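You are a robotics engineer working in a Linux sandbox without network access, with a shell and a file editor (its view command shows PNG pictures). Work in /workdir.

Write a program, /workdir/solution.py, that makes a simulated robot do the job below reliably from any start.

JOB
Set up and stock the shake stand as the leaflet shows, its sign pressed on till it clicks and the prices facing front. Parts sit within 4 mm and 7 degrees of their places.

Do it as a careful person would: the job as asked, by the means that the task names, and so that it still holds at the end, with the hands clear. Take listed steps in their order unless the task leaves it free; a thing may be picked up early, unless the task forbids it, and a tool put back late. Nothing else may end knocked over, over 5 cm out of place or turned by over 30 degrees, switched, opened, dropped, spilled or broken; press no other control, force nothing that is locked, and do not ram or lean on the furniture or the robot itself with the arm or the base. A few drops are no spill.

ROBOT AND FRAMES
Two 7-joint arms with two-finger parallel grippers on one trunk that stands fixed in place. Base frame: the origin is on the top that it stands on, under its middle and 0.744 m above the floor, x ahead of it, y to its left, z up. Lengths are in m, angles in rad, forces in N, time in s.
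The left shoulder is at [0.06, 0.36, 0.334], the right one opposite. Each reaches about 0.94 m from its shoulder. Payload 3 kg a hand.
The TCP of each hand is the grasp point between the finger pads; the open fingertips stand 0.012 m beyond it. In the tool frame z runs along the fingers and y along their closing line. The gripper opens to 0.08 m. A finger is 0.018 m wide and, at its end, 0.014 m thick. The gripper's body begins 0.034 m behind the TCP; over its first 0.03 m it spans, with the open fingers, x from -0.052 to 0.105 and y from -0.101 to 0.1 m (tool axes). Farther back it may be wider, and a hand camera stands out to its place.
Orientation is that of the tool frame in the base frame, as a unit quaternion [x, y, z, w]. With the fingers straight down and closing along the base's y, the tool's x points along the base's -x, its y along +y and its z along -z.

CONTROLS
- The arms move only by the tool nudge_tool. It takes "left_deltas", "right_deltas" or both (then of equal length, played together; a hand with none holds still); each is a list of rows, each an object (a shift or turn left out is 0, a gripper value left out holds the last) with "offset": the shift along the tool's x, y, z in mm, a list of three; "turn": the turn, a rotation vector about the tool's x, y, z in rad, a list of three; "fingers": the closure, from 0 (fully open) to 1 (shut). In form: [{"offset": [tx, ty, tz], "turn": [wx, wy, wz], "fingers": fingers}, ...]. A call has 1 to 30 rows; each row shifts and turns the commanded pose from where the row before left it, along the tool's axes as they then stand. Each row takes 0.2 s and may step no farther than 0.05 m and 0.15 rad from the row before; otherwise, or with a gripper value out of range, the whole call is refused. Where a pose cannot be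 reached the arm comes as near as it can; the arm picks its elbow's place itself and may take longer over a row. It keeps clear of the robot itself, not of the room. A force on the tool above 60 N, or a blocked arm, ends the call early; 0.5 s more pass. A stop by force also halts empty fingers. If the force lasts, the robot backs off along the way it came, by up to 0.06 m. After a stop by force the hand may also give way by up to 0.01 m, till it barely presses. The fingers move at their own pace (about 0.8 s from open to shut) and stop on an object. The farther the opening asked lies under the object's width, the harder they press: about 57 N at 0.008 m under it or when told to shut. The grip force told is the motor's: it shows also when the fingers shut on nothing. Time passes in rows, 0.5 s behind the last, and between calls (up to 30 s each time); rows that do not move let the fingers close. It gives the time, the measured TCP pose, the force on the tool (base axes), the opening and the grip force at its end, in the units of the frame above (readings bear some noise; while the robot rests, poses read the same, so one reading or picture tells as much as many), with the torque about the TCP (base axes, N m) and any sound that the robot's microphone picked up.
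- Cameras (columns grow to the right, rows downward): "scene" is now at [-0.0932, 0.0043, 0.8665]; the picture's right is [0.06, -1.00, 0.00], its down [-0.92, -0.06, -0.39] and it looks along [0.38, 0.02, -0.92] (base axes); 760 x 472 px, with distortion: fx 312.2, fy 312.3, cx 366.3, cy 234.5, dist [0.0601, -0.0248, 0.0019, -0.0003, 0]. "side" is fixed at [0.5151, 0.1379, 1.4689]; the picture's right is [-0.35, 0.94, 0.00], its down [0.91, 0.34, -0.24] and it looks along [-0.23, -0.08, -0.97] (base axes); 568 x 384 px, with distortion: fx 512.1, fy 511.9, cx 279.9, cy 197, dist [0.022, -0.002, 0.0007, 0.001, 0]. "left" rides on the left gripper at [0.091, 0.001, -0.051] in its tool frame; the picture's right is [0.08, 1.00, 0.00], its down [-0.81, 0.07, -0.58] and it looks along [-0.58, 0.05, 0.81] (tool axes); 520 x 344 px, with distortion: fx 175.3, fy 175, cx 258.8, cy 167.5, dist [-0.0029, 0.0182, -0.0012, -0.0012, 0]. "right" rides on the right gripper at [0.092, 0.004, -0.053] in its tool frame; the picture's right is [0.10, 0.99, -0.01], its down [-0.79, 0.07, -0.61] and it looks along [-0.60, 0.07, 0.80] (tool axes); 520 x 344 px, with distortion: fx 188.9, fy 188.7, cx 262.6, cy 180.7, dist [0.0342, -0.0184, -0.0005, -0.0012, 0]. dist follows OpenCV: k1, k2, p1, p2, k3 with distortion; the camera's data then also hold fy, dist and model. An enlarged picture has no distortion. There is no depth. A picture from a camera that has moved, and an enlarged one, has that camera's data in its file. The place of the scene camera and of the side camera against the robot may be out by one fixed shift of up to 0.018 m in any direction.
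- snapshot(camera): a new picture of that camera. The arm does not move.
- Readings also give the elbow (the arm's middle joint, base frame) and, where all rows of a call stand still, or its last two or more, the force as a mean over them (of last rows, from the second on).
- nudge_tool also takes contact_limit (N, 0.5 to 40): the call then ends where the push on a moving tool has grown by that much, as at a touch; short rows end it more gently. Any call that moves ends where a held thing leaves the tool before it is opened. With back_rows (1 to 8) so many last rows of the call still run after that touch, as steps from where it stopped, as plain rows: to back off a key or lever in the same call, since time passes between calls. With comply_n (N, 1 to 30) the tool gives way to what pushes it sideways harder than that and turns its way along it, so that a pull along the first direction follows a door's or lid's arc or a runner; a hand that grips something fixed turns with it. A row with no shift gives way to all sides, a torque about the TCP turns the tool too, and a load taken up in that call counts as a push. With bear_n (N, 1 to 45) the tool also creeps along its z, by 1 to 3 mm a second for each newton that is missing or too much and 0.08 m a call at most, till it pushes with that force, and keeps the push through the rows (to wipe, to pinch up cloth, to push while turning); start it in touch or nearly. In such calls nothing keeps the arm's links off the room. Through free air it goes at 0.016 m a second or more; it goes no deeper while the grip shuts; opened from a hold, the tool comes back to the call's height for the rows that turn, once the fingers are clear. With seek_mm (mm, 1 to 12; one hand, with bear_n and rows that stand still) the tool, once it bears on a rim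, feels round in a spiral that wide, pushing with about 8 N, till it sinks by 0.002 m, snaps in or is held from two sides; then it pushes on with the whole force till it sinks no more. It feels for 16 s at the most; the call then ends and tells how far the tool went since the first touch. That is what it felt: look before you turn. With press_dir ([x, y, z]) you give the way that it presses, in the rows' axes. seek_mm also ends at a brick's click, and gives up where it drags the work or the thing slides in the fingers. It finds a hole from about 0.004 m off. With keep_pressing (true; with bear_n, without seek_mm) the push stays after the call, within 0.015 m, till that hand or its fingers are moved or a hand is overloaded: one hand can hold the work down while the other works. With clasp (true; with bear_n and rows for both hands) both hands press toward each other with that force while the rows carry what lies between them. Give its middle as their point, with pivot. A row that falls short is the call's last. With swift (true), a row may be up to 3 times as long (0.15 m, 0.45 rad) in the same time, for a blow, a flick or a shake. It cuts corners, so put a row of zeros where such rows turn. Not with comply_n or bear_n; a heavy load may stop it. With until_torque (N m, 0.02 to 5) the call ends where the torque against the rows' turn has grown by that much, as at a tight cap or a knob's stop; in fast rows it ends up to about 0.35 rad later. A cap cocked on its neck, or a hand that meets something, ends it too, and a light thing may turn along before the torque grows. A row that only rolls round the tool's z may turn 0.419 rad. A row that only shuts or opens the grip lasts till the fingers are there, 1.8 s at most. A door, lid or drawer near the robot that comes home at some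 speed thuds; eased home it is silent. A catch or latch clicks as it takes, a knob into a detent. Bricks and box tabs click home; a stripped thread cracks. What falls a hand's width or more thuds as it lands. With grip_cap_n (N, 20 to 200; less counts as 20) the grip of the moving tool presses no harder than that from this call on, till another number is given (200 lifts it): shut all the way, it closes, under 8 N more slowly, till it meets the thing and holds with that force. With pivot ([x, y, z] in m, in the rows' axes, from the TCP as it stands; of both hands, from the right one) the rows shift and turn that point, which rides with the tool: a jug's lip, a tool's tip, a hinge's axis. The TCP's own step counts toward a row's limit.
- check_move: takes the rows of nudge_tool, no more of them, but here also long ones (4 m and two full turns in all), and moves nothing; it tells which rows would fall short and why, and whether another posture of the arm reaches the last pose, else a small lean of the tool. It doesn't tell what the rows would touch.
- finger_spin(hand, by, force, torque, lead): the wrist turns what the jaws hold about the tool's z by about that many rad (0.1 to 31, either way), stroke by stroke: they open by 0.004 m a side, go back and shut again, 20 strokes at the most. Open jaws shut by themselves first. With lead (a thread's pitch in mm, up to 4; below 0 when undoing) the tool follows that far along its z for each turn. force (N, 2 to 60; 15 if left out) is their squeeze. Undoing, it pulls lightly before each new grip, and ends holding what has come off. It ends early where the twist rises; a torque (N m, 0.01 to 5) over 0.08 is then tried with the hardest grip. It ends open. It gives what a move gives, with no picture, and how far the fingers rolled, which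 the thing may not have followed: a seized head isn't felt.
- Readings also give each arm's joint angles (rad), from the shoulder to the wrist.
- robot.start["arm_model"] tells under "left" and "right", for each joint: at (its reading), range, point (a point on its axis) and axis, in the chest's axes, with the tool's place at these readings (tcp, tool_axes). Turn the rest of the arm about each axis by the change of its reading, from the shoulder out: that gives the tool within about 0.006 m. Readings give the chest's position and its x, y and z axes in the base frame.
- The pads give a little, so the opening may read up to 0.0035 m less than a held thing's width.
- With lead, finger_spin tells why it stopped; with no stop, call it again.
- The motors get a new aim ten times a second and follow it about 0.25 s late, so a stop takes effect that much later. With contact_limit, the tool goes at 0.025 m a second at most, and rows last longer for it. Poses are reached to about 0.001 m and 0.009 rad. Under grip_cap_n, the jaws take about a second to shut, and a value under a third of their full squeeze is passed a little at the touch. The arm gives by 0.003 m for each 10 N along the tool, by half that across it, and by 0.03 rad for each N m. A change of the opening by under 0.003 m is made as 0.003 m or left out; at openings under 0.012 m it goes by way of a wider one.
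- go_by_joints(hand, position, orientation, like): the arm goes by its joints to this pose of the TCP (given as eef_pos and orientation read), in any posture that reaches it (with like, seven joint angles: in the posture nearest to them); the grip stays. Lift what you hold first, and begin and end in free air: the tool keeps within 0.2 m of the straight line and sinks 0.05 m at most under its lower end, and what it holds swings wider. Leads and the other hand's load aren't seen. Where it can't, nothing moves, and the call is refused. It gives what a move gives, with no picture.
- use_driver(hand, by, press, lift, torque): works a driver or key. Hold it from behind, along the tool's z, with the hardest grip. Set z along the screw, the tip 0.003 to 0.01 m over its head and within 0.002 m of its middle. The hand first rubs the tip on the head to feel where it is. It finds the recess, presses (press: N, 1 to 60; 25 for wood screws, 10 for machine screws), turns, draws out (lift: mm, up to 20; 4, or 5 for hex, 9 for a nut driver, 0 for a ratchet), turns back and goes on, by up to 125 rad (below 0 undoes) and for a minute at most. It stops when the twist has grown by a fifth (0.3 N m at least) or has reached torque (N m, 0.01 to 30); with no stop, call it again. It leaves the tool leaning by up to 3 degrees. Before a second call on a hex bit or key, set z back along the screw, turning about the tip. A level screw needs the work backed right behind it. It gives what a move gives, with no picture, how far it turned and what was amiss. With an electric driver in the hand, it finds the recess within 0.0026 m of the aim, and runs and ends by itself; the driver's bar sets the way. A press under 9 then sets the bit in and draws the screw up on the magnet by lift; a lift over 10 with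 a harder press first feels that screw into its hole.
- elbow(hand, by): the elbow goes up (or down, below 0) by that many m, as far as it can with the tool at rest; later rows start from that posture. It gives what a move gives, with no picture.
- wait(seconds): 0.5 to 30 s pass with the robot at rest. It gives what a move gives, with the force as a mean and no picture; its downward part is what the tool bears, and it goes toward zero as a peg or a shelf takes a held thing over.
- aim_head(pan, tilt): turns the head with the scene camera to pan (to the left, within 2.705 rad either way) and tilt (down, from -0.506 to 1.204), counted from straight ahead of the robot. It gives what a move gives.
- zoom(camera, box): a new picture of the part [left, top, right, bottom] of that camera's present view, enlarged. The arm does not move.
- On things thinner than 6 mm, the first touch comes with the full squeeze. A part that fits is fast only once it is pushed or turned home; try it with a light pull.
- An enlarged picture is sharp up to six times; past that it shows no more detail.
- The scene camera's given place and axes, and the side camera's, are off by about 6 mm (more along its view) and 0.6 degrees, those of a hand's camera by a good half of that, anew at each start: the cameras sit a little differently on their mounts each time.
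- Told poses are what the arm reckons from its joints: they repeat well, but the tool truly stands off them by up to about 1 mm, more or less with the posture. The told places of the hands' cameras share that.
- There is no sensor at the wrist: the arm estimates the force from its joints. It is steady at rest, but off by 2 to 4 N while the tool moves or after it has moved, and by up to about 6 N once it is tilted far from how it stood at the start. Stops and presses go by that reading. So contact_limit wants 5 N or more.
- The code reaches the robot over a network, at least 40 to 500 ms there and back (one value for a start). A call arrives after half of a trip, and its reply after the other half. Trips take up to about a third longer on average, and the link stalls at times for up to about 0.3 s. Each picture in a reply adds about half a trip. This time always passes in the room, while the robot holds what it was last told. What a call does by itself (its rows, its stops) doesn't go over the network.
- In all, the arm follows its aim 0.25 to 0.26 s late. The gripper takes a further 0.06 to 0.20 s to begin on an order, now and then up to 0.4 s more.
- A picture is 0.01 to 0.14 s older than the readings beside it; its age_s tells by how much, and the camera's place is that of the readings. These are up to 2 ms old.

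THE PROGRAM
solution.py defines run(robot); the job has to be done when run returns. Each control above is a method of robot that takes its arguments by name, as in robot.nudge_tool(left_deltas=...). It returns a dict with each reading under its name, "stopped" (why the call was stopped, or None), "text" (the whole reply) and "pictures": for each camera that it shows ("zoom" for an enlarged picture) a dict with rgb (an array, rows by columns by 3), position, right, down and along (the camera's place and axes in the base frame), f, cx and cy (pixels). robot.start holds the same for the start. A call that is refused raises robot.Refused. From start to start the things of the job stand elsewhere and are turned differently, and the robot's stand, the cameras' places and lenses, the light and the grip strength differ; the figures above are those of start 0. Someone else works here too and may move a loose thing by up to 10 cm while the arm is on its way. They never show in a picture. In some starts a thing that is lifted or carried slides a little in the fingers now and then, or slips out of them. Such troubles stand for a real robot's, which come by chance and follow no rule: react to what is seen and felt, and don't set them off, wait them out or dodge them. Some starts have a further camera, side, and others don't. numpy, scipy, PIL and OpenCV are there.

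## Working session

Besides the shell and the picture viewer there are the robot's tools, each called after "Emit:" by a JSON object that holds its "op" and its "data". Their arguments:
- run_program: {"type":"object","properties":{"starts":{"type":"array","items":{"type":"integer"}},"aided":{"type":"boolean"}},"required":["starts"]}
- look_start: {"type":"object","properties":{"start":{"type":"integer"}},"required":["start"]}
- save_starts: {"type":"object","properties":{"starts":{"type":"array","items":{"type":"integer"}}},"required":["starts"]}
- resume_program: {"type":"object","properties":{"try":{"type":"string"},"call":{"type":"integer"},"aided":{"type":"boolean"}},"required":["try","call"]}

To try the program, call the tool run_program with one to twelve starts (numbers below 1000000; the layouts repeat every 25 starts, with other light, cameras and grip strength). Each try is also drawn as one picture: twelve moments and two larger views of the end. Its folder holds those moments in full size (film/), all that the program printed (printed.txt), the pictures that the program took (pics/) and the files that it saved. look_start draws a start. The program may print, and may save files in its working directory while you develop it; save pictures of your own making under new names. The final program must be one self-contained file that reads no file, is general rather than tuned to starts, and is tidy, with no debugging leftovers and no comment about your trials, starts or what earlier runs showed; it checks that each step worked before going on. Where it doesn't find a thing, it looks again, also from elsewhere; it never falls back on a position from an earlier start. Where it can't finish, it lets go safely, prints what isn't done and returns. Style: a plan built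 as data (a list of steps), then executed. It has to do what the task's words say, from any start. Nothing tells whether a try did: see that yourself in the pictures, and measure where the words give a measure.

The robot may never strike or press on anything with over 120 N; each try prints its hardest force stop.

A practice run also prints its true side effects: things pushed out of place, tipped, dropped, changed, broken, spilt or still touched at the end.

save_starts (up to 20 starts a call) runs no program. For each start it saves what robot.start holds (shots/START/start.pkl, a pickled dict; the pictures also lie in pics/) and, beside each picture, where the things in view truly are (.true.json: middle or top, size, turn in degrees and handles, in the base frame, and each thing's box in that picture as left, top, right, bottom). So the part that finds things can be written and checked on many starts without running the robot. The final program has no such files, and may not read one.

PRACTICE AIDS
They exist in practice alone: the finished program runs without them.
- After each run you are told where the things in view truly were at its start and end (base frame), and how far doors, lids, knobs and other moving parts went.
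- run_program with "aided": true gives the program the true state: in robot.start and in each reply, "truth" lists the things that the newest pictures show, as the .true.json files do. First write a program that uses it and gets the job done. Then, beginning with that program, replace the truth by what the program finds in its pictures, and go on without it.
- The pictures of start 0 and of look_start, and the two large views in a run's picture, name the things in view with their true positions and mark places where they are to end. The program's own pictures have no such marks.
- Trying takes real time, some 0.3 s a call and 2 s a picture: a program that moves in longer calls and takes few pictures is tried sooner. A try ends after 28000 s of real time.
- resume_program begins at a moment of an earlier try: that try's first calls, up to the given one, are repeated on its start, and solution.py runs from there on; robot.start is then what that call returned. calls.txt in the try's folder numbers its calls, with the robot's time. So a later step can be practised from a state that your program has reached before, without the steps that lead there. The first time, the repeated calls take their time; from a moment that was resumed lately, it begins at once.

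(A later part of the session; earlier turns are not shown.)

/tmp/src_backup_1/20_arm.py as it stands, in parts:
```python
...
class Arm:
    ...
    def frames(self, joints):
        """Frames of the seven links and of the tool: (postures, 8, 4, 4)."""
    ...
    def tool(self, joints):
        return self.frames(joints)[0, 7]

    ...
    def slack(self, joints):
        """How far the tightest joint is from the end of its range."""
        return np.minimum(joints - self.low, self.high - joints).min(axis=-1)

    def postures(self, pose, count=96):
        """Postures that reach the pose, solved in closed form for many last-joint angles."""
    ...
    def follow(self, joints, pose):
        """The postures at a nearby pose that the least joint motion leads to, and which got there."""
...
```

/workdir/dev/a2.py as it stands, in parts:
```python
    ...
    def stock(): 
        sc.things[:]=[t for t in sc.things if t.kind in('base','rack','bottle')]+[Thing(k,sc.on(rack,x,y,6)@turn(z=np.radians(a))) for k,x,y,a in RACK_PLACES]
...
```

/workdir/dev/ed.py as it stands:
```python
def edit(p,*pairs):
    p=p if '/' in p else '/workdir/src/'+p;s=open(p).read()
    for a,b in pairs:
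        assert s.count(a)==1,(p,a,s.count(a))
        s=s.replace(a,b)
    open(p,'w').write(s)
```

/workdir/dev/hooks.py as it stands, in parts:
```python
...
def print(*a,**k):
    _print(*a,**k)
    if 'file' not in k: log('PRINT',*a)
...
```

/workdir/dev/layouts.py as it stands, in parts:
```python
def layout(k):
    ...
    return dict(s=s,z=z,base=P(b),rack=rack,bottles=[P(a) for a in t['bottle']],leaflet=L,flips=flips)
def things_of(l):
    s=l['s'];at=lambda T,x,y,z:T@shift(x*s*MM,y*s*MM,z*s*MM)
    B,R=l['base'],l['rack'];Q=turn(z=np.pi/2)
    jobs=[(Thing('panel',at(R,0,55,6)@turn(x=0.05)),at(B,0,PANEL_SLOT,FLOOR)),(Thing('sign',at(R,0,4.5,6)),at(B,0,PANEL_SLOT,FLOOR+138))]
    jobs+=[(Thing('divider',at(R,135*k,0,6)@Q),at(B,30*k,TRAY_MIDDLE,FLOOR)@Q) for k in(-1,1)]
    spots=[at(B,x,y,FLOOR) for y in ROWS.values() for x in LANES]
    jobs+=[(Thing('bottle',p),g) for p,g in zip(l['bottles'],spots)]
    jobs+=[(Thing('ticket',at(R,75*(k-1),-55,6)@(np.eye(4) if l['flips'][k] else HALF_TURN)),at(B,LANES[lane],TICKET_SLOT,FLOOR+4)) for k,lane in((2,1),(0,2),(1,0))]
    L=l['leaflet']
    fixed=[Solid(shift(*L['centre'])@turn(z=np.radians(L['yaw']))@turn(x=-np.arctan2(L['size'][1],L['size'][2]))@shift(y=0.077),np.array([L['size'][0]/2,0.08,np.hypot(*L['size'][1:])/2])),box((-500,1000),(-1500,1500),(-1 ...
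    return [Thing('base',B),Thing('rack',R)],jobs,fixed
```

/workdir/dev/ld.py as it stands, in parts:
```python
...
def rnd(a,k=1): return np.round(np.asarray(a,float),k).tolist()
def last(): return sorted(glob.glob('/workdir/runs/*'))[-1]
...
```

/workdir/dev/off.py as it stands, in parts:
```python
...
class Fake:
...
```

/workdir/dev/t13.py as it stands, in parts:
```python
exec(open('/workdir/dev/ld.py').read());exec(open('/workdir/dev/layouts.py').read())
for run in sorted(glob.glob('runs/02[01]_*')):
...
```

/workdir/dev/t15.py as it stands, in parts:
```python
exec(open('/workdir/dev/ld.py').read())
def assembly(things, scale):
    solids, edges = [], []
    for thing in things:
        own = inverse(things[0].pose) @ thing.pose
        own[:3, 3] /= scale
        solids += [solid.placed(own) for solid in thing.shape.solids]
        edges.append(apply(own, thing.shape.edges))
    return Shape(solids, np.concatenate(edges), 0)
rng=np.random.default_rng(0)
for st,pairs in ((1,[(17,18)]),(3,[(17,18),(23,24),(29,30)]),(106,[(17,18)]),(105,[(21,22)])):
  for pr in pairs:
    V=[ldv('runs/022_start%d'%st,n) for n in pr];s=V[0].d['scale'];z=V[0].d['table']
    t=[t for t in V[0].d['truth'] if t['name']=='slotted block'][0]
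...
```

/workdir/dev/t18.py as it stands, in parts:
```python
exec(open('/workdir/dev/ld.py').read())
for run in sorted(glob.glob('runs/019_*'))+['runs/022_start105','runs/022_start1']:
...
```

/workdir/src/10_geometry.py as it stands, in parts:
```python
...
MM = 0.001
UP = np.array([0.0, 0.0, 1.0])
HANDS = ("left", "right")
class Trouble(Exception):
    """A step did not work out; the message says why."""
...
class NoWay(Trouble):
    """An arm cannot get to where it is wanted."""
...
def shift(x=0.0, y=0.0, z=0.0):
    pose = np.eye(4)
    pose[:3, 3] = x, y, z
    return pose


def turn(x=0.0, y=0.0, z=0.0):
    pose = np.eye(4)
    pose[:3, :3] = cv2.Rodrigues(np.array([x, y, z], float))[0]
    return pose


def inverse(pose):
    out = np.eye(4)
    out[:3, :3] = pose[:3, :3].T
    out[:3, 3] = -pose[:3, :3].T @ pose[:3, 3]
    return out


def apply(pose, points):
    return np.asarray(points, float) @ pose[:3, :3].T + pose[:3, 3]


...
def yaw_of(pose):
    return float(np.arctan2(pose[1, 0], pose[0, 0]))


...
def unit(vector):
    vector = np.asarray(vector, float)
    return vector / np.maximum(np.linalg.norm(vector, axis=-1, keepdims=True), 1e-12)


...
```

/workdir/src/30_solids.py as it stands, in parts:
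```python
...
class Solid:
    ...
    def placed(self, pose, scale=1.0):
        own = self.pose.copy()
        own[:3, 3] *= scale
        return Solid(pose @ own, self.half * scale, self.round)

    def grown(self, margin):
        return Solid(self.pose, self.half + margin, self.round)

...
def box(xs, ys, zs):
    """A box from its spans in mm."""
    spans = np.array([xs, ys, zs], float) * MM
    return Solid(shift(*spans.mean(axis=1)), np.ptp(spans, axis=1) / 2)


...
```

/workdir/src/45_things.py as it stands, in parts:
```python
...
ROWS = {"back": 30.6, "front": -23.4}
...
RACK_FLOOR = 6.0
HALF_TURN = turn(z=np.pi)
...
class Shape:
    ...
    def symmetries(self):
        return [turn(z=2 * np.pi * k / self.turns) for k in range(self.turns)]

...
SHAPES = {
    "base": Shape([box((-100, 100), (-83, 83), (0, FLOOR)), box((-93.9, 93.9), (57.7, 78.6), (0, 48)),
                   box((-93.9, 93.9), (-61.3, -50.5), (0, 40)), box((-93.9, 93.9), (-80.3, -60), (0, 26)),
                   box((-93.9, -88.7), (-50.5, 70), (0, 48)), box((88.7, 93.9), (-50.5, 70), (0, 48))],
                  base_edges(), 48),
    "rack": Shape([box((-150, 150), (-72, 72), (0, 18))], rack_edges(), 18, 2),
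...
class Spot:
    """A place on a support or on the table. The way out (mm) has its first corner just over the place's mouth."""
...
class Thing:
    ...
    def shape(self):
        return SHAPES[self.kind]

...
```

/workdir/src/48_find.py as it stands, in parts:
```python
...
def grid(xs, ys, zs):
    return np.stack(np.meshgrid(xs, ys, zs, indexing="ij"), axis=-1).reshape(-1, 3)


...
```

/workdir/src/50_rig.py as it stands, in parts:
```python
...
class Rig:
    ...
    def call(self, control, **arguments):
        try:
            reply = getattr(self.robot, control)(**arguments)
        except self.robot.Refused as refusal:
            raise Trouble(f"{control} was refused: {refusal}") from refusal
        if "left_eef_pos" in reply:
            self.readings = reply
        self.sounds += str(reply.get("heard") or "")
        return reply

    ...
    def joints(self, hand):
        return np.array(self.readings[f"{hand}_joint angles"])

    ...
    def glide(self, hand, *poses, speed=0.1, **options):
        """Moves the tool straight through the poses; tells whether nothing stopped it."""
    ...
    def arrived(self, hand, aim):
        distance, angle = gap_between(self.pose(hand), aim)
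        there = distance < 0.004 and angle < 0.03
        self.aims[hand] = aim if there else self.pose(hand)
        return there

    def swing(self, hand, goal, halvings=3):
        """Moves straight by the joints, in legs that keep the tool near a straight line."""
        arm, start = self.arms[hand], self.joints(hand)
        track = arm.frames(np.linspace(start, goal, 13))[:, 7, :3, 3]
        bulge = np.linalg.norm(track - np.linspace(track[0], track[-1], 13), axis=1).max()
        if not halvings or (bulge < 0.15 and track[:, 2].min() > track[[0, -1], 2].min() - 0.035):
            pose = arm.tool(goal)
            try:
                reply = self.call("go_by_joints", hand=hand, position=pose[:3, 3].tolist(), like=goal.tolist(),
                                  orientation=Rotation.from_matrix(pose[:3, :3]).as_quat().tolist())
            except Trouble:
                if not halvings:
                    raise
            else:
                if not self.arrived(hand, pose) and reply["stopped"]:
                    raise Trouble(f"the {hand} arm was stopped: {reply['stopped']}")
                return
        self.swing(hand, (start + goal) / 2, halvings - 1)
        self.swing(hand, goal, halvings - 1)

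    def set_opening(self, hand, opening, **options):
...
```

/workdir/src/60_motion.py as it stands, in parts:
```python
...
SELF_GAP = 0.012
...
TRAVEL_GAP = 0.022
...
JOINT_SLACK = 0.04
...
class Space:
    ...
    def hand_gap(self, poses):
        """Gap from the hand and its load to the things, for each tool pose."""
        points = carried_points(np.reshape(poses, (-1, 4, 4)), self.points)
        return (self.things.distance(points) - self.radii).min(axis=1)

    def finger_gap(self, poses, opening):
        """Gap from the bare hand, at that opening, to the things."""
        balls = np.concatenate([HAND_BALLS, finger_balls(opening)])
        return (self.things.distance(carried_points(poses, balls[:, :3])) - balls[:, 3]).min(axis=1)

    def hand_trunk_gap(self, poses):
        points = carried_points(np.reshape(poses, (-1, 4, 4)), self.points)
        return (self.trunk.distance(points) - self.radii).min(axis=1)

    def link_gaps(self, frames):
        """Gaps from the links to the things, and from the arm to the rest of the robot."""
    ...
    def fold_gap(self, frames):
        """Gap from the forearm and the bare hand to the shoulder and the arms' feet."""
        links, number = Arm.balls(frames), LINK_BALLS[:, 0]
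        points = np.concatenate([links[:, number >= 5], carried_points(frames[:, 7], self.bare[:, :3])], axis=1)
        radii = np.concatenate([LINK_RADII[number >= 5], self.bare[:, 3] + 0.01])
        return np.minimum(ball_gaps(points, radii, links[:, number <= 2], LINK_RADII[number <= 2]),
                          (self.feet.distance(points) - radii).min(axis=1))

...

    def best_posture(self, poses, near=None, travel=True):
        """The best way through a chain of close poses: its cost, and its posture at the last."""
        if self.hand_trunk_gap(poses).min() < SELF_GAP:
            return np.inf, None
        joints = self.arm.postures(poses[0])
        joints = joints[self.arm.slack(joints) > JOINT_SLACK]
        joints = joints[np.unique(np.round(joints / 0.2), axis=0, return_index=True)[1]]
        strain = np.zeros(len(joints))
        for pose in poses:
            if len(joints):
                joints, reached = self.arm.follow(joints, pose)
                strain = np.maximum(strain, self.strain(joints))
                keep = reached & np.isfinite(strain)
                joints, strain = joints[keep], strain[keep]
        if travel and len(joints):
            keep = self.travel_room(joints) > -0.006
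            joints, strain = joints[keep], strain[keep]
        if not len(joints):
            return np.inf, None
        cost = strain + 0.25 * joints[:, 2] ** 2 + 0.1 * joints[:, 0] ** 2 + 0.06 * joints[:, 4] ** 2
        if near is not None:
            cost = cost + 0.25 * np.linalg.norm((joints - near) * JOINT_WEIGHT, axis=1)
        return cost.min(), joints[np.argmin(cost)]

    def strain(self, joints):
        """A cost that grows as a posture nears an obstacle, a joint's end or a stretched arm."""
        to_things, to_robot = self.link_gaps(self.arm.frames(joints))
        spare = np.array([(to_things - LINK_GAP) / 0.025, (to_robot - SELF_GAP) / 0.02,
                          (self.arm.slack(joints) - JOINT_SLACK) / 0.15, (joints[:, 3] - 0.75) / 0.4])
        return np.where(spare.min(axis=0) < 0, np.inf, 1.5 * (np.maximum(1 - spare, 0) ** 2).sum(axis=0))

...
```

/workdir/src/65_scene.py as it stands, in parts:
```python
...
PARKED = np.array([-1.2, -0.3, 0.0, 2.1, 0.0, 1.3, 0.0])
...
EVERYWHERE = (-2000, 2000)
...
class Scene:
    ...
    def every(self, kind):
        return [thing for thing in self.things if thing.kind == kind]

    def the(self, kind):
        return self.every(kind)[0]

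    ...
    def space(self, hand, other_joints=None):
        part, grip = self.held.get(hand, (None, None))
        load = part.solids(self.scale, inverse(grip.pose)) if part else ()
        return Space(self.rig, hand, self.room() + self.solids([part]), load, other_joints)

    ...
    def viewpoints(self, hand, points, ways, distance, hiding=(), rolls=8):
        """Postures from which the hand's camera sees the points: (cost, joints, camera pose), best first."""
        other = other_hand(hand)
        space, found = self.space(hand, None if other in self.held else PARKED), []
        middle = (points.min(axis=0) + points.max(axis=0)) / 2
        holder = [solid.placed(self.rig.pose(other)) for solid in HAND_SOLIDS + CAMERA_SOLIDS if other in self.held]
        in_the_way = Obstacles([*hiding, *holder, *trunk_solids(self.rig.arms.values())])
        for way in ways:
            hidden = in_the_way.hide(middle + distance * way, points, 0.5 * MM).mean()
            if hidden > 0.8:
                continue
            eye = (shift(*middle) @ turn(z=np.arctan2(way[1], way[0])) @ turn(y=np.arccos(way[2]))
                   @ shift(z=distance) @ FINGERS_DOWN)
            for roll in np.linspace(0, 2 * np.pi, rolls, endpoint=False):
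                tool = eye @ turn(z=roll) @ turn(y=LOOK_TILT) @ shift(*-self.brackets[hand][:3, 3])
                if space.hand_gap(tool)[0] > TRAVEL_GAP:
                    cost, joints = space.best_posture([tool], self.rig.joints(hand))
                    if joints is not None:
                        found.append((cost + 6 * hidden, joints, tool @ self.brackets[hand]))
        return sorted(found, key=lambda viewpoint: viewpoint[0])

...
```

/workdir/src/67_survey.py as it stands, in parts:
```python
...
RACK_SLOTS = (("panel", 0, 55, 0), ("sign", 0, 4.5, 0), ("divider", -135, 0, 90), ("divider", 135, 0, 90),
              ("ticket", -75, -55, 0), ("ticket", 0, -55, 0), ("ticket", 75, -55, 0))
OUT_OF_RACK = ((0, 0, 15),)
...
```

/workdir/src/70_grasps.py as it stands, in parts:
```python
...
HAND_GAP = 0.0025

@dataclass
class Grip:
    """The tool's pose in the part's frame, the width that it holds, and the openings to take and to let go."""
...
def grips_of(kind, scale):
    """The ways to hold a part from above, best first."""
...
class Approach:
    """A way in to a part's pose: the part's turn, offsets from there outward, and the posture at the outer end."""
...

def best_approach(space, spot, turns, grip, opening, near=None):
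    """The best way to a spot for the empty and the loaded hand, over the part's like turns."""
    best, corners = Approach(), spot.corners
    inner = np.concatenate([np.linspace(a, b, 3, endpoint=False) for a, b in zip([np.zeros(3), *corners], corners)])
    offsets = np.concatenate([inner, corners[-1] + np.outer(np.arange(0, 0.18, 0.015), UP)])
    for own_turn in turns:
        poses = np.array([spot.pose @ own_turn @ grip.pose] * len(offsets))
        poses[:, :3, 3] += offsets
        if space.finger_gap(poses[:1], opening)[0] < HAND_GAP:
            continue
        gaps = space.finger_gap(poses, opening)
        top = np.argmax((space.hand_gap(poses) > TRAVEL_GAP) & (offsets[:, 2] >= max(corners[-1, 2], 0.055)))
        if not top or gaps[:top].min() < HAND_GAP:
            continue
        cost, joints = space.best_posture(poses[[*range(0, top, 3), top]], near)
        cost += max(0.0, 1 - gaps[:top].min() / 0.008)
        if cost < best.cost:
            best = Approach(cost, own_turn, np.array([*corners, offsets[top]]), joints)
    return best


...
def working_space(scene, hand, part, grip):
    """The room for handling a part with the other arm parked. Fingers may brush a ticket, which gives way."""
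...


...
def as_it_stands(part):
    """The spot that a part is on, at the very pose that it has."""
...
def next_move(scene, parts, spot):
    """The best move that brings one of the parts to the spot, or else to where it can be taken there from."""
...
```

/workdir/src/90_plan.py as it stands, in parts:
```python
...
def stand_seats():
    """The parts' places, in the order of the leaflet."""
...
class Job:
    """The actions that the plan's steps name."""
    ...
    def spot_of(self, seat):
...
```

```bash
cd /workdir && cp -r src /tmp/src_v22 && python - <<'E'
exec(open('dev/ed.py').read())
# assembly
s=open('src/45_things.py').read()
s+='''

def assembly(things, scale):
    """One shape for things that move together, in the frame of the first."""
    solids, edges = [], []
    for thing in things:
        own = inverse(things[0].pose) @ thing.pose
        own[:3, 3] /= scale
        solids += [solid.placed(own) for solid in thing.shape.solids]
        edges.append(apply(own, thing.shape.edges))
    return Shape(solids, np.concatenate(edges), things[0].shape.height, flanks=things[0].shape.flanks)
'''
open('src/45_things.py','w').write(s)
edit('50_rig.py',('''        track = arm.frames(np.linspace(start, goal, 13))[:, 7, :3, 3]
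        bulge = np.linalg.norm(track - np.linspace(track[0], track[-1], 13), axis=1).max()
        if not halvings or (bulge < 0.15 and track[:, 2].min() > track[[0, -1], 2].min() - 0.035):
            pose = arm.tool(goal)
            try:
                reply = self.call("go_by_joints", hand=hand, position=pose[:3, 3].tolist(), like=goal.tolist(),
                                  orientation=Rotation.from_matrix(pose[:3, :3]).as_quat().tolist())
            except Trouble:
                if not halvings:
                    raise
            else:
                if not self.arrived(hand, pose) and reply["stopped"]:
                    raise Trouble(f"the {hand} arm was stopped: {reply['stopped']}")
                return
        self.swing(hand, (start + goal) / 2, halvings - 1)
        self.swing(hand, goal, halvings - 1)
''','''        poses = arm.frames(np.linspace(start, goal, 13))[:, 7]
        track, end = poses[:, :3, 3], poses[-1]
        bulge = np.linalg.norm(track - np.linspace(track[0], track[-1], 13), axis=1).max()
        if not halvings or (bulge < 0.15 and track[:, 2].min() > track[[0, -1], 2].min() - 0.035):
            with suppress(NoWay):
                reply = self.call("go_by_joints", hand=hand, position=end[:3, 3].tolist(), like=goal.tolist(),
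                                  orientation=Rotation.from_matrix(end[:3, :3]).as_quat().tolist())
                if not self.arrived(hand, end) and reply["stopped"]:
                    raise Trouble(f"the {hand} arm was stopped: {reply['stopped']}")
                return
        if halvings:
            self.swing(hand, (start + goal) / 2, halvings - 1)
            self.swing(hand, goal, halvings - 1)
        elif not self.glide(hand, *poses[4::4]):
            raise NoWay(f"the {hand} arm does not get there")
'''),('raise Trouble(f"{control} was refused','raise NoWay(f"{control} was refused'))
E
cat > dev/sim.py <<'E'
exec(open('/workdir/dev/ld.py').read());exec(open('/workdir/dev/layouts.py').read().split('def things_of')[0])
def job_of(l,k=0):
    f=Fake(k);f.snapshot=lambda camera:f.start
    job=Job(f);sc=job.scene;sc.scale=s=l['s'];sc.table=l['z'];sc.unexplored=[]
    for h in HANDS: job.rig.readings[h+'_joint angles']=PARKED
    L=l['leaflet'];ls=L['size'][0]/0.42;LP=shift(*L['centre'][:2],l['z'])@turn(z=np.radians(L['yaw']))
    back=apply(LP,ls*grid([-0.21,0.21],[0.105],[0]))[:,0].max()
    sc.furniture=[box((back/MM,2000),EVERYWHERE,EVERYWHERE),SHAPES['leaflet'].solids[0].placed(LP,ls).grown(5*MM)]
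    rack=Thing('rack',l['rack']);sc.things=[Thing('base',l['base']),rack]
    for kind,x,y,a in RACK_SLOTS:
        sp=sc.spot(rack,(x,y,RACK_FLOOR),turn(z=np.radians(a)),OUT_OF_RACK);sc.things.append(Thing(kind,sp.pose,sp))
    rng=np.random.default_rng(k)
    for t,fl,fv in zip(sc.every('ticket'),l['flips'],rng.permutation(3)):
        t.flavour=fv
        if not fl: t.spot=replace(t.spot,offset=t.spot.offset@HALF_TURN);t.pose=t.spot.pose
    sc.things+=[Thing('bottle',p,Spot(p),flavour=i%3) for i,p in enumerate(l['bottles'])]
    job.survey.stock={(r,i):i for r in ROWS for i in range(3)}
    return job
def dry(job,kinds=None):
    sc=job.scene;out=[]
    for seat in stand_seats():
        spot=job.spot_of(seat);parts=[p for p in sc.every(seat.kind) if p.flavour==job.survey.stock.get(seat.drawn) and p not in job.filled.values()]
        if not parts: sc.things.append(Thing(seat.kind,spot.pose,spot));job.filled[seat]=sc.things[-1];continue
        txt=''
        try:
            while kinds is None or seat.kind in kinds:
                m=next_move(sc,parts,spot);parts=[m.part];txt+='%s%.1f'%(m.hand[0].upper(),m.cost)
                m.part.pose,m.part.spot=m.spot.pose,m.spot
                if m.spot is spot: break
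        except NoWay: txt+='XXX'
        parts[0].pose,parts[0].spot=spot.pose@inverse(seat.release),spot;job.filled[seat]=parts[0]
        if txt: out.append(seat.kind[0]+':'+txt)
    return out
def P(p): return rnd(p[:2,3]/MM,0),round(np.degrees(yaw_of(p)))
E
cat > dev/t19.py <<'E'
exec(open('/workdir/dev/sim.py').read())
for k in map(int,sys.argv[1:]):
    l=layout(k);t=time.time();print(k,'%.2f'%l['s'],P(l['base']),P(l['rack']),rnd(l['leaflet']['centre'][:2],2),*dry(job_of(l,k)),'%.0fs'%(time.time()-t),flush=True)
E
export OMP_NUM_THREADS=1 OPENBLAS_NUM_THREADS=1; (python dev/t19.py 0 1 2 3 4 5 > /tmp/a.txt 2>&1 & python dev/t19.py 6 7 8 9 10 11 > /tmp/b.txt 2>&1; wait); cat /tmp/a.txt /tmp/b.txt
```

```text
0 0.94 ([211.0, 8.0], 61) ([276.0, 396.0], -85) [0.52, -0.3] p:R1.1 s:L1.1 d:R1.2 d:L1.2 b:L0.8 b:L2.0 b:L1.0 b:R4.3 b:L0.8 b:L1.3 t:L2.1 t:L2.2 t:L2.0 28s
1 1.00 ([378.0, 145.0], -81) ([285.0, 445.0], -103) [0.6, -0.17] p:L1.0 s:L0.8 d:R0.8 d:L1.1 b:R0.9 b:R1.3 b:R0.9 b:L1.0 b:L0.4 b:L1.8 t:L2.3 t:L3.0 t:L2.2 44s
2 0.99 ([374.0, 146.0], -8) ([424.0, 448.0], -55) [0.65, -0.17] p:L0.3 s:L0.2 d:L1.0 d:L1.2 b:R0.8 b:R1.1 b:R0.9 b:R0.4 b:L0.9 b:L0.3 t:L1.3 t:L1.3 t:L1.5 19s
3 0.99 ([400.0, 125.0], 0) ([325.0, 402.0], -87) [0.63, -0.25] p:L0.9 s:L0.9 d:L1.0 d:R4.0 b:R0.7 b:L2.2 b:L1.1 b:L0.4 b:L0.5 b:L0.3 t:L1.9 t:L1.8 t:L1.6 31s
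4 1.01 ([184.0, 41.0], -91) ([260.0, 367.0], -106) [0.63, -0.23] p:R1.1 s:L1.0 d:R1.8 d:L2.2 b:R1.0 b:R1.6 b:R1.3 b:L1.2 b:L0.7 b:L0.5 t:XXX t:XXX t:XXX 63s
5 0.92 ([392.0, -178.0], 106) ([459.0, 128.0], -70) [0.63, -0.56] p:L0.3 s:L0.4 d:L0.7 d:L0.7 b:R0.5 b:R1.9 b:R0.9 b:R0.7 b:L1.4 b:R0.5 t:R1.8 t:R1.5 t:R1.5 26s
6 1.02 ([385.0, 128.0], 139) ([398.0, 453.0], -120) [0.6, -0.24] p:L0.3 s:L0.3 d:L0.8 d:L0.8 b:L0.7 b:R1.3 b:R0.9 b:R0.3 b:L0.7 b:L0.8 t:L1.2 t:L1.5 t:L1.4 25s
7 1.06 ([289.0, 181.0], -88) ([241.0, 519.0], -82) [0.6, -0.16] p:L1.0 s:L1.0 d:L1.6 d:L3.2 b:R1.1 b:R1.2 b:L0.9 b:L2.6 b:L1.2 b:L0.8 t:L3.3 t:XXX t:L3.3 48s
8 0.96 ([372.0, 88.0], 111) ([273.0, 371.0], -89) [0.63, -0.13] p:R1.0 s:L0.9 d:L1.2 d:L1.4 b:R0.9 b:R2.2 b:R1.2 b:L0.8 b:L0.5 b:R0.5 t:L2.3 t:XXX t:L2.0 25s
9 0.97 ([281.0, 98.0], -125) ([307.0, 389.0], -89) [0.61, -0.27] p:R0.9 s:L0.9 d:R0.6 d:L1.7 b:R1.0 b:R2.5 b:R1.1 b:L0.8 b:R0.8 b:R0.4 t:XXX t:XXX t:L3.0 52s
10 1.02 ([321.0, 131.0], 97) ([286.0, 418.0], -95) [0.66, -0.22] p:R1.1 s:L1.3 d:L0.9 d:R1.4 b:L0.7 b:R1.1 b:R0.8 b:L0.9 b:L0.4 b:L0.9 t:L1.6 t:L1.7 t:L1.9 37s
11 1.04 ([321.0, 10.0], -76) ([239.0, 336.0], -98) [0.67, -0.23] p:R3.2 s:XXX d:R0.9 d:L1.7 b:L0.7 b:L1.2 b:R0.7 b:L0.6 b:R1.2 b:L0.3 t:L2.7 t:R4.0 t:R2.4 72s
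```

```bash
cd /workdir && cat > dev/t20.py <<'E'
exec(open('/workdir/dev/sim.py').read())
_nm=next_move
def why(space,spot,turns,grip,opening):
    out=''
    corners = spot.corners
    inner = np.concatenate([np.linspace(a, b, 3, endpoint=False) for a, b in zip([np.zeros(3), *corners], corners)])
    offsets = np.concatenate([inner, corners[-1] + np.outer(np.arange(0, 0.18, 0.015), UP)])
    for own_turn in turns:
        poses = np.array([spot.pose @ own_turn @ grip.pose] * len(offsets));poses[:, :3, 3] += offsets
        gaps = space.finger_gap(poses, opening)
        top = np.argmax((space.hand_gap(poses) > TRAVEL_GAP) & (offsets[:, 2] >= max(corners[-1, 2], 0.055)))
        if not top: out+='T';continue
        if gaps[:top].min() < HAND_GAP: out+='f';continue
        ch=poses[[*range(0, top, 3), top]]
        if space.hand_trunk_gap(ch).min() < SELF_GAP: out+='k';continue
        if not len(space.arm.postures(ch[0])): out+='r';continue
        if space.best_posture(ch[:1],travel=False)[1] is None: out+='s';continue
        if space.best_posture(ch,travel=False)[1] is None: out+='c';continue
        if space.best_posture(ch)[1] is None: out+='v';continue
        out+='#'
    return out
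def next_move(sc,parts,spot):
    try: return _nm(sc,parts,spot)
    except NoWay:
        p=parts[0];print(p.kind,P(p.pose),'->',P(spot.pose))
        G=grips_of(p.kind,sc.scale);key=lambda g:(round(g.pose[0,1]),round(g.pose[2,3]+0.007*g.pose[2,2],3),round(np.degrees(np.arctan2(g.pose[1,2]+g.pose[0,2],-g.pose[2,2]))))
        G=sorted(G,key=key)
        for kk,gs in itertools.groupby(G,lambda g:key(g)[:2]):
            gs=[g for g in gs if p.kind!='ticket' or key(g)[2]>=0]
            if not gs: continue
            print('  ',kk,key(gs[0])[2],key(gs[-1])[2],*[h[0]+' take '+''.join(why(working_space(sc,h,p,g),as_it_stands(p),p.shape.symmetries(),g,g.opening) for g in gs)+' set '+''.join(why(working_space(sc,h,p,g),spot,p.shape.symmetries(),g,g.release) for g in gs) for h in HANDS])
        raise
for k in map(int,sys.argv[2:]):
    l=layout(k);print(k,*dry(job_of(l,k),sys.argv[1]))
E
export OMP_NUM_THREADS=1 OPENBLAS_NUM_THREADS=1; (python dev/t20.py ticket 4 7 > /tmp/a.txt 2>&1 & (python dev/t20.py ticket 8 9; python dev/t20.py sign 11 | cut -c1-250) > /tmp/b.txt 2>&1; wait); cat /tmp/a.txt /tmp/b.txt
```

```text
ticket ([206.0, 383.0], 74) -> ([112.0, 42.0], -91)
   (-1, np.float64(0.03)) 0 70 l take cc###ccffffffff set ffffffkkkkfffff r take sssssccffffffff set ffffffkkkkfffff
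   (-1, np.float64(0.037)) 0 70 l take ccv#ccssfffffff set fffffkkkkkkffff r take ssssscc#fffffff set fffffkkkkkkffff
   (1, np.float64(0.03)) 0 70 l take kkkkvccc####fff set fffffffffkkkkkk r take kkkkscc#####fff set fffffffffkkkkkk
   (1, np.float64(0.037)) 0 70 l take kkkkccsc#####ff set ffffffffkkkkkkk r take kkkkscv######ff set ffffffffkkkkkkk
ticket ([227.0, 456.0], 74) -> ([113.0, 103.0], -91)
   (-1, np.float64(0.03)) 0 70 l take v###cc#ffffffff set fffffkkkkkfffff r take rrrrrrrffffffff set fffffkkkkkfffff
   (-1, np.float64(0.037)) 0 70 l take v###cc##fffffff set fffffkkkkkkffff r take rrrrrrrrfffffff set fffffkkkkkkffff
   (1, np.float64(0.03)) 0 70 l take v###cc######fff set fffffffffkkkkkk r take rrrrrrrrrrrrfff set fffffffffkkkkkk
   (1, np.float64(0.037)) 0 70 l take v###cc#######ff set fffffffkkkkkkkk r take rrrrrrrrrrrrrff set fffffffkkkkkkkk
ticket ([185.0, 309.0], 74) -> ([111.0, -19.0], -91)
   (-1, np.float64(0.03)) 0 70 l take ccc##ccffffffff set fffffkkkkkfffff r take sssc###ffffffff set fffffkkkkkfffff
   (-1, np.float64(0.037)) 0 70 l take ccc#ccssfffffff set fffffkkkkkkffff r take sssc####fffffff set fffffkkkkkkffff
   (1, np.float64(0.03)) 0 70 l take kkkkkkksc###fff set fffffffffkkkkkk r take kkkkkkkvv###fff set fffffffffkkkkkk
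   (1, np.float64(0.037)) 0 70 l take kkkkkkksc####ff set fffffffkkkkkkkk r take kkkkkkkvv####ff set fffffffkkkkkkkk
4 t:XXX t:XXX t:XXX
ticket ([172.0, 590.0], 98) -> ([211.0, 242.0], -88)
   (-1, np.float64(0.032)) 0 70 l take ########fffffff set fffffsskkkkffff r take rrrrrrrrfffffff set fffffsskkkkffff
   (-1, np.float64(0.039)) 0 70 l take ########fffffff set fffffskkkkkffff r take rrrrrrrrfffffff set fffffskkkkkffff
   (1, np.float64(0.032)) 0 70 l take ############fff set fffffffffkkkkkk r take rrrrrrrrrrrrfff set fffffffffkkkkkk
   (1, np.float64(0.039)) 0 70 l take #############ff set ffffffffkkkkkkk r take rrrrrrrrrrrrrff set ffffffffkkkkkkk
7 t:L3.3 t:XXX t:L3.3
ticket ([221.0, 298.0], -89) -> ([457.0, 58.0], 111)
   (-1, np.float64(0.027)) 0 70 l take kkkkkkkkkffffff set fffffffffffffff r take kkkkkkkkkffffff set fffffffffffffff
   (-1, np.float64(0.034)) 0 70 l take kkkkkkkkkkfffff set fffffffffffffff r take kkkkkkkkkkfffff set fffffffffffffff
   (1, np.float64(0.027)) 0 70 l take cvcsrrrrskkkkkf set fffffffffffffff r take ssssssssskkkkkf set fffffffffffffff
   (1, np.float64(0.034)) 0 70 l take cvcsrrrrrkkkkkk set ffffffsffffffff r take ssssssssskkkkkk set ffffffsffffffff
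8 t:L2.3 t:XXX t:L2.0
ticket ([255.0, 315.0], 91) -> ([224.0, 138.0], -125)
   (-1, np.float64(0.028)) 0 70 l take ###ccc#ffffffff set ffffffvcccfffff r take c######ffffffff set ffffffccccfffff
   (-1, np.float64(0.035)) 0 70 l take ###ccc##fffffff set fffff#ccccsffff r take c#######fffffff set fffffcccccsffff
   (1, np.float64(0.028)) 0 70 l take v##cc#######fff set fffffffffcsssss r take c###########fff set fffffffffcsssss
   (1, np.float64(0.035)) 0 70 l take v##cc########ff set ffffffccccsssss r take c###########sff set ffffffccccsssss
ticket ([253.0, 388.0], 91) -> ([258.0, 186.0], -125)
   (-1, np.float64(0.028)) 0 70 l take ###ccc#ffffffff set fffffssrrrfffff r take sssssrrffffffff set fffffsssssfffff
   (-1, np.float64(0.035)) 0 70 l take v##ccs##fffffff set fffffssrrrrffff r take sssssrrrfffffff set fffffssssssffff
   (1, np.float64(0.028)) 0 70 l take vv#cc#######fff set ffffffffrrsssss r take sssssrrrrrrrfff set ffffffffsssssss
   (1, np.float64(0.035)) 0 70 l take vv#cc########ff set ffffffsrrrrssss r take sssssrrrrrrrrff set ffffffsssssssss
9 t:XXX t:XXX t:L3.0
sign ([244.0, 335.0], -98) -> ([394.0, 28.0], -76)
   (0, np.float64(0.035)) -20 20 l take vvvvvvvvcvvvccccccvvvvvvff set ########################## r take cscsvrsssscsssssssssscssff set ##########################
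   (0, np.float64(0.044)) -30 30 l take vvvvccvvvvvvvvcvvvvvvvvvvvvvvvvvffff set #################################### r take vrvrvrcsssvrssssssssssssssssssscffff set ####################################
   (0, np.float64(0.045)) 40 40 l take ff set ## r take ff set ##
11 s:XXX
```

```bash
cd /workdir && python - <<'E'
exec(open('dev/ed.py').read())
s=open('src/70_grasps.py').read()
a=s.index('def best_approach');b=s.index('@dataclass\nclass Move')
s=s[:a]+'''def best_approach(space, spot, turns, grip, opening, near=None, least_gap=HAND_GAP):
    """The best way to a spot over the part's like turns: from straight above, else slanting toward the shoulder."""
    best, corners = Approach(), spot.corners
    inner = np.concatenate([np.linspace(a, b, 3, endpoint=False) for a, b in zip([np.zeros(3), *corners], corners)])
    outward = unit((spot.pose[:3, 3] - space.arm.shoulder) * [1, 1, 0])
    for own_turn in turns:
        tool = spot.pose @ own_turn @ grip.pose
        if space.finger_gap(tool[None], opening)[0] < least_gap or not len(joints := space.postures(tool)):
            continue
        for slant in (0.0, 0.7, 1.6):
            offsets = np.concatenate([inner, corners[-1] + np.outer(np.arange(0, 0.18, 0.015), UP + slant * outward)])
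            poses = np.array([shift(*offset) @ tool for offset in offsets])
            loaded = space.hand_gap(poses)
            top = np.argmax((loaded > TRAVEL_GAP) & (offsets[:, 2] >= max(corners[-1, 2], 0.055)))
            gap = space.finger_gap(poses[:top + 1], opening).min()
            if not top or gap < least_gap or (slant and loaded[len(inner):top + 1].min() < least_gap):
                continue
            cost, outer = space.best_posture(poses[[*range(0, top, 3), top]], near, joints)
            cost += max(0.0, 1 - gap / 0.008) + 0.2 * slant
            if cost < best.cost:
                best = Approach(cost, own_turn, np.array([*corners, offsets[top]]), outer)
            if cost < 1.5 or top == len(inner):
                break
    return best


'''+s[b:]
open('src/70_grasps.py','w').write(s)
edit('60_motion.py',('''    def best_posture(self, poses, near=None, travel=True):
        """The best way through a chain of close poses: its cost, and its posture at the last."""
        if self.hand_trunk_gap(poses).min() < SELF_GAP:
            return np.inf, None
        joints = self.arm.postures(poses[0])
        joints = joints[self.arm.slack(joints) > JOINT_SLACK]
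        joints = joints[np.unique(np.round(joints / 0.2), axis=0, return_index=True)[1]]
        strain''','''    def postures(self, pose):
        """Unlike postures in which the arm has room to reach a pose."""
        if self.hand_trunk_gap(pose)[0] < SELF_GAP:
            return []
        joints = self.arm.postures(pose)
        joints = joints[self.arm.slack(joints) > JOINT_SLACK]
        joints = joints[np.unique(np.round(joints / 0.2), axis=0, return_index=True)[1]]
        return joints[np.isfinite(self.strain(joints))] if len(joints) else []

    def best_posture(self, poses, near, joints):
        """The best way from one of the postures through a chain of close poses: its cost and its last posture."""
        if self.hand_trunk_gap(poses).min() < SELF_GAP:
            return np.inf, None
        strain'''),('if travel and len(joints):','if len(joints):'))
edit('65_scene.py',('space.best_posture([tool], self.rig.joints(hand))','space.best_posture([tool], self.rig.joints(hand), space.postures(tool))'))
E
export OMP_NUM_THREADS=1 OPENBLAS_NUM_THREADS=1; (python dev/t19.py 0 1 2 3 4 5 > /tmp/a.txt 2>&1 & python dev/t19.py 6 7 8 9 10 11 > /tmp/b.txt 2>&1; wait); cat /tmp/a.txt /tmp/b.txt
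```

```text
0 0.94 ([211.0, 8.0], 61) ([276.0, 396.0], -85) [0.52, -0.3] p:R1.1 s:L1.1 d:R1.2 d:L1.2 b:L0.8 b:L2.0 b:L1.0 b:R3.8 b:L0.8 b:L1.3 t:L2.1 t:L2.2 t:L2.0 38s
1 1.00 ([378.0, 145.0], -81) ([285.0, 445.0], -103) [0.6, -0.17] p:L1.0 s:L0.8 d:R0.8 d:L1.1 b:R0.9 b:R1.3 b:R0.9 b:L1.0 b:L0.4 b:L1.8 t:L2.3 t:L3.0 t:L2.2 46s
2 0.99 ([374.0, 146.0], -8) ([424.0, 448.0], -55) [0.65, -0.17] p:L0.3 s:L0.2 d:L1.0 d:L1.2 b:R0.8 b:R1.1 b:R0.9 b:R0.4 b:L0.9 b:L0.3 t:L1.3 t:L1.3 t:L1.5 26s
3 0.99 ([400.0, 125.0], 0) ([325.0, 402.0], -87) [0.63, -0.25] p:L0.9 s:L0.9 d:L1.0 d:R4.0 b:R0.7 b:L2.2 b:L1.1 b:L0.4 b:L0.5 b:L0.3 t:L1.9 t:L1.8 t:L1.6 29s
4 1.01 ([184.0, 41.0], -91) ([260.0, 367.0], -106) [0.63, -0.23] p:R1.1 s:L1.0 d:R1.8 d:L1.8 b:R1.0 b:R1.6 b:R1.3 b:L1.2 b:L0.7 b:L0.5 t:XXX t:XXX t:XXX 65s
5 0.92 ([392.0, -178.0], 106) ([459.0, 128.0], -70) [0.63, -0.56] p:L0.3 s:L0.4 d:L0.7 d:L0.7 b:R0.5 b:R1.9 b:R0.9 b:R0.7 b:L1.4 b:R0.5 t:R1.8 t:R1.5 t:R1.5 30s
6 1.02 ([385.0, 128.0], 139) ([398.0, 453.0], -120) [0.6, -0.24] p:L0.3 s:L0.3 d:L0.8 d:L0.8 b:L0.7 b:R1.3 b:R0.9 b:R0.3 b:L0.7 b:L0.8 t:L1.2 t:L1.5 t:L1.4 31s
7 1.06 ([289.0, 181.0], -88) ([241.0, 519.0], -82) [0.6, -0.16] p:L1.0 s:L1.0 d:L1.6 d:L3.2 b:R1.1 b:R1.2 b:L0.9 b:L2.2 b:L1.2 b:L0.8 t:L3.3 t:XXX t:L3.3 59s
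8 0.96 ([372.0, 88.0], 111) ([273.0, 371.0], -89) [0.63, -0.13] p:R1.0 s:L0.9 d:L1.2 d:L1.4 b:R0.9 b:R2.2 b:R1.2 b:L0.8 b:L0.5 b:R0.5 t:L2.3 t:XXX t:L2.0 30s
9 0.97 ([281.0, 98.0], -125) ([307.0, 389.0], -89) [0.61, -0.27] p:R0.9 s:L0.9 d:R0.6 d:L1.7 b:R1.0 b:R2.5 b:R1.1 b:L0.8 b:R0.8 b:R0.4 t:L5.0 t:XXX t:L3.0 52s
10 1.02 ([321.0, 131.0], 97) ([286.0, 418.0], -95) [0.66, -0.22] p:R1.1 s:L1.3 d:L0.9 d:R1.4 b:L0.7 b:R1.1 b:R0.8 b:L0.9 b:L0.4 b:L0.9 t:L1.6 t:L1.7 t:L1.9 41s
11 1.04 ([321.0, 10.0], -76) ([239.0, 336.0], -98) [0.67, -0.23] p:R3.2 s:XXX d:R0.9 d:L1.7 b:L0.7 b:L1.2 b:R0.7 b:L0.6 b:R1.2 b:L0.3 t:L2.7 t:R4.0 t:R2.4 89s
```

```bash
cd /workdir && cat > dev/t21.py <<'E'
exec(open('/workdir/dev/sim.py').read())
def dbg(sc,p,g,h,spot,slants=(0,1.6)):
    sp=working_space(sc,h,p,g)
    for T in p.shape.symmetries():
        tool=spot.pose@T@g.pose;J=sp.postures(tool);print('tool x',rnd(tool[:3,0]),'z',rnd(tool[:3,2]),len(J),'finger gap',rnd(sp.finger_gap(tool[None],g.release)/MM))
        out=unit((tool[:3,3]-sp.arm.shoulder)*[1,1,0])
        for q in (J[np.argsort(sp.strain(J))[:2]] if len(J) else []):
          for sl in slants:
            qq=q
            for d in (0,0.015,0.03,0.06,0.09,0.12):
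                P_=shift(*(UP*(0.015+d)*(d>0)+sl*out*d))@tool
                (qq,),(ok,)=sp.arm.follow(qq,P_);F=sp.arm.frames(qq)
                print('   ',sl,d,ok,rnd(qq,2),'strain',rnd(sp.strain(qq[None])),'gaps',rnd(np.ravel(sp.link_gaps(F))/MM,0),'hand',rnd(sp.hand_gap(P_)/MM,0),'trunk',rnd(sp.hand_trunk_gap(P_)/MM,0),'fold',rnd(sp.fold_gap(F)/MM,0))
if __name__=='__main__':
    job=job_of(layout(11),11);sc=job.scene;sc.things.remove(sc.the('panel'));p=sc.the('sign')
    dbg(sc,p,grips_of('sign',sc.scale)[0],'left',p.spot)
E
python dev/t21.py
```

```text
tool x [0.1, 1.0, -0.0] z [-0.0, -0.0, -1.0] 19 finger gap [17.1]
    0 0 True [0.17, 0.2, -0.24, 2.85, -2.65, -0.1, 0.87] strain [0.0] gaps [108.0, 78.0] hand [-6.0] trunk [23.0] fold [13.0]
    0 0.015 True [0.67, 0.11, -0.66, 2.85, -2.83, -0.22, 1.13] strain [inf] gaps [136.0, 55.0] hand [17.0] trunk [23.0] fold [13.0]
    0 0.03 True [0.87, 0.05, -0.79, 2.84, -3.01, -0.27, 1.39] strain [inf] gaps [150.0, 41.0] hand [32.0] trunk [23.0] fold [13.0]
    0 0.06 True [1.0, -0.12, -0.77, 2.86, -3.37, -0.38, 1.87] strain [inf] gaps [179.0, 21.0] hand [46.0] trunk [23.0] fold [11.0]
    0 0.09 True [0.95, -0.26, -0.67, 2.86, -3.48, -0.51, 2.02] strain [inf] gaps [208.0, 9.0] hand [62.0] trunk [23.0] fold [-1.0]
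    0 0.12 True [0.91, -0.37, -0.61, 2.85, -3.5, -0.63, 2.07] strain [inf] gaps [237.0, 7.0] hand [86.0] trunk [23.0] fold [-3.0]
    1.6 0 True [0.17, 0.2, -0.24, 2.85, -2.65, -0.1, 0.87] strain [0.0] gaps [108.0, 78.0] hand [-6.0] trunk [23.0] fold [13.0]
    1.6 0.015 True [0.63, 0.16, -0.63, 2.78, -2.76, -0.25, 1.07] strain [0.5] gaps [145.0, 73.0] hand [17.0] trunk [47.0] fold [37.0]
    1.6 0.03 True [0.73, 0.16, -0.7, 2.71, -2.82, -0.33, 1.17] strain [inf] gaps [165.0, 81.0] hand [32.0] trunk [71.0] fold [61.0]
    1.6 0.06 True [0.8, 0.18, -0.74, 2.55, -2.87, -0.47, 1.25] strain [inf] gaps [189.0, 112.0] hand [56.0] trunk [119.0] fold [102.0]
    1.6 0.09 True [0.8, 0.22, -0.75, 2.39, -2.87, -0.6, 1.27] strain [inf] gaps [202.0, 138.0] hand [101.0] trunk [167.0] fold [138.0]
    1.6 0.12 True [0.78, 0.29, -0.74, 2.21, -2.85, -0.74, 1.27] strain [inf] gaps [215.0, 154.0] hand [80.0] trunk [215.0] fold [154.0]
    0 0 True [0.17, 0.21, -0.22, 2.85, -2.69, -0.1, 0.93] strain [0.0] gaps [108.0, 78.0] hand [-6.0] trunk [23.0] fold [13.0]
    0 0.015 True [0.62, 0.11, -0.6, 2.85, -2.86, -0.21, 1.17] strain [inf] gaps [136.0, 56.0] hand [17.0] trunk [23.0] fold [13.0]
    0 0.03 True [0.8, 0.05, -0.71, 2.84, -3.03, -0.27, 1.41] strain [inf] gaps [150.0, 42.0] hand [32.0] trunk [23.0] fold [13.0]
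    0 0.06 True [0.92, -0.11, -0.71, 2.85, -3.34, -0.38, 1.83] strain [inf] gaps [179.0, 22.0] hand [46.0] trunk [23.0] fold [12.0]
    0 0.09 True [0.89, -0.25, -0.63, 2.86, -3.44, -0.5, 1.98] strain [inf] gaps [208.0, 11.0] hand [62.0] trunk [23.0] fold [1.0]
    0 0.12 True [0.86, -0.36, -0.57, 2.85, -3.47, -0.62, 2.02] strain [inf] gaps [237.0, 8.0] hand [86.0] trunk [23.0] fold [-2.0]
    1.6 0 True [0.17, 0.21, -0.22, 2.85, -2.69, -0.1, 0.93] strain [0.0] gaps [108.0, 78.0] hand [-6.0] trunk [23.0] fold [13.0]
    1.6 0.015 True [0.59, 0.15, -0.58, 2.78, -2.8, -0.25, 1.12] strain [1.1] gaps [145.0, 73.0] hand [17.0] trunk [47.0] fold [37.0]
    1.6 0.03 True [0.68, 0.15, -0.64, 2.7, -2.86, -0.33, 1.21] strain [inf] gaps [168.0, 82.0] hand [32.0] trunk [71.0] fold [61.0]
    1.6 0.06 True [0.74, 0.17, -0.68, 2.55, -2.9, -0.47, 1.29] strain [inf] gaps [191.0, 113.0] hand [56.0] trunk [119.0] fold [103.0]
    1.6 0.09 True [0.74, 0.21, -0.68, 2.39, -2.9, -0.6, 1.31] strain [inf] gaps [202.0, 138.0] hand [101.0] trunk [167.0] fold [138.0]
    1.6 0.12 True [0.72, 0.28, -0.68, 2.21, -2.88, -0.73, 1.3] strain [inf] gaps [215.0, 155.0] hand [80.0] trunk [215.0] fold [155.0]
tool x [-0.1, -1.0, -0.0] z [0.0, 0.0, -1.0] 26 finger gap [17.1]
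    0 0 True [0.17, 0.2, -0.24, 2.85, -2.65, -0.1, -2.26] strain [0.0] gaps [100.0, 32.0] hand [-6.0] trunk [23.0] fold [13.0]
    0 0.015 True [0.66, 0.11, -0.65, 2.85, -2.83, -0.22, -2.0] strain [inf] gaps [130.0, 32.0] hand [17.0] trunk [23.0] fold [13.0]
    0 0.03 True [0.86, 0.05, -0.78, 2.84, -3.01, -0.27, -1.75] strain [inf] gaps [145.0, 30.0] hand [32.0] trunk [23.0] fold [13.0]
    0 0.06 True [0.99, -0.12, -0.76, 2.86, -3.36, -0.38, -1.27] strain [inf] gaps [175.0, 17.0] hand [46.0] trunk [23.0] fold [11.0]
    0 0.09 True [0.95, -0.26, -0.67, 2.86, -3.47, -0.51, -1.12] strain [inf] gaps [205.0, 9.0] hand [62.0] trunk [23.0] fold [-1.0]
    0 0.12 True [0.91, -0.37, -0.61, 2.85, -3.5, -0.63, -1.08] strain [inf] gaps [235.0, 7.0] hand [86.0] trunk [23.0] fold [-3.0]
    1.6 0 True [0.17, 0.2, -0.24, 2.85, -2.65, -0.1, -2.26] strain [0.0] gaps [100.0, 32.0] hand [-6.0] trunk [23.0] fold [13.0]
    1.6 0.015 True [0.63, 0.15, -0.63, 2.78, -2.77, -0.25, -2.07] strain [0.6] gaps [131.0, 56.0] hand [17.0] trunk [47.0] fold [37.0]
    1.6 0.03 True [0.72, 0.16, -0.69, 2.71, -2.83, -0.33, -1.97] strain [inf] gaps [149.0, 76.0] hand [32.0] trunk [71.0] fold [61.0]
    1.6 0.06 True [0.79, 0.18, -0.73, 2.55, -2.88, -0.47, -1.88] strain [inf] gaps [189.0, 112.0] hand [56.0] trunk [119.0] fold [102.0]
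    1.6 0.09 True [0.79, 0.22, -0.74, 2.39, -2.88, -0.6, -1.86] strain [inf] gaps [206.0, 138.0] hand [101.0] trunk [167.0] fold [138.0]
    1.6 0.12 True [0.77, 0.29, -0.73, 2.21, -2.85, -0.74, -1.87] strain [inf] gaps [215.0, 154.0] hand [80.0] trunk [215.0] fold [154.0]
    0 0 True [0.1, 0.2, 0.24, 2.85, 2.65, -0.1, -0.88] strain [0.0] gaps [100.0, 32.0] hand [-6.0] trunk [23.0] fold [13.0]
    0 0.015 True [-0.4, 0.11, 0.66, 2.85, 2.82, -0.22, -1.14] strain [inf] gaps [130.0, 32.0] hand [17.0] trunk [23.0] fold [13.0]
    0 0.03 True [-0.6, 0.05, 0.79, 2.84, 3.01, -0.27, -1.4] strain [inf] gaps [145.0, 32.0] hand [32.0] trunk [23.0] fold [13.0]
    0 0.06 True [-0.73, -0.12, 0.77, 2.86, 3.37, -0.38, -1.88] strain [inf] gaps [175.0, 32.0] hand [46.0] trunk [23.0] fold [13.0]
    0 0.09 True [-0.68, -0.26, 0.67, 2.86, 3.48, -0.51, -2.03] strain [inf] gaps [185.0, 21.0] hand [62.0] trunk [23.0] fold [13.0]
    0 0.12 True [-0.65, -0.37, 0.61, 2.86, 3.51, -0.63, -2.08] strain [inf] gaps [202.0, 9.0] hand [86.0] trunk [23.0] fold [9.0]
    1.6 0 True [0.1, 0.2, 0.24, 2.85, 2.65, -0.1, -0.88] strain [0.0] gaps [100.0, 32.0] hand [-6.0] trunk [23.0] fold [13.0]
    1.6 0.015 True [-0.37, 0.16, 0.64, 2.78, 2.76, -0.25, -1.08] strain [0.5] gaps [131.0, 56.0] hand [17.0] trunk [47.0] fold [37.0]
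    1.6 0.03 True [-0.46, 0.16, 0.7, 2.71, 2.82, -0.33, -1.17] strain [1.5] gaps [149.0, 80.0] hand [32.0] trunk [71.0] fold [61.0]
    1.6 0.06 True [-0.53, 0.18, 0.75, 2.55, 2.87, -0.47, -1.26] strain [inf] gaps [192.0, 118.0] hand [56.0] trunk [119.0] fold [109.0]
    1.6 0.09 True [-0.53, 0.22, 0.75, 2.39, 2.87, -0.6, -1.28] strain [inf] gaps [206.0, 138.0] hand [101.0] trunk [167.0] fold [138.0]
    1.6 0.12 True [-0.51, 0.29, 0.75, 2.21, 2.85, -0.74, -1.27] strain [inf] gaps [191.0, 154.0] hand [80.0] trunk [215.0] fold [154.0]
```

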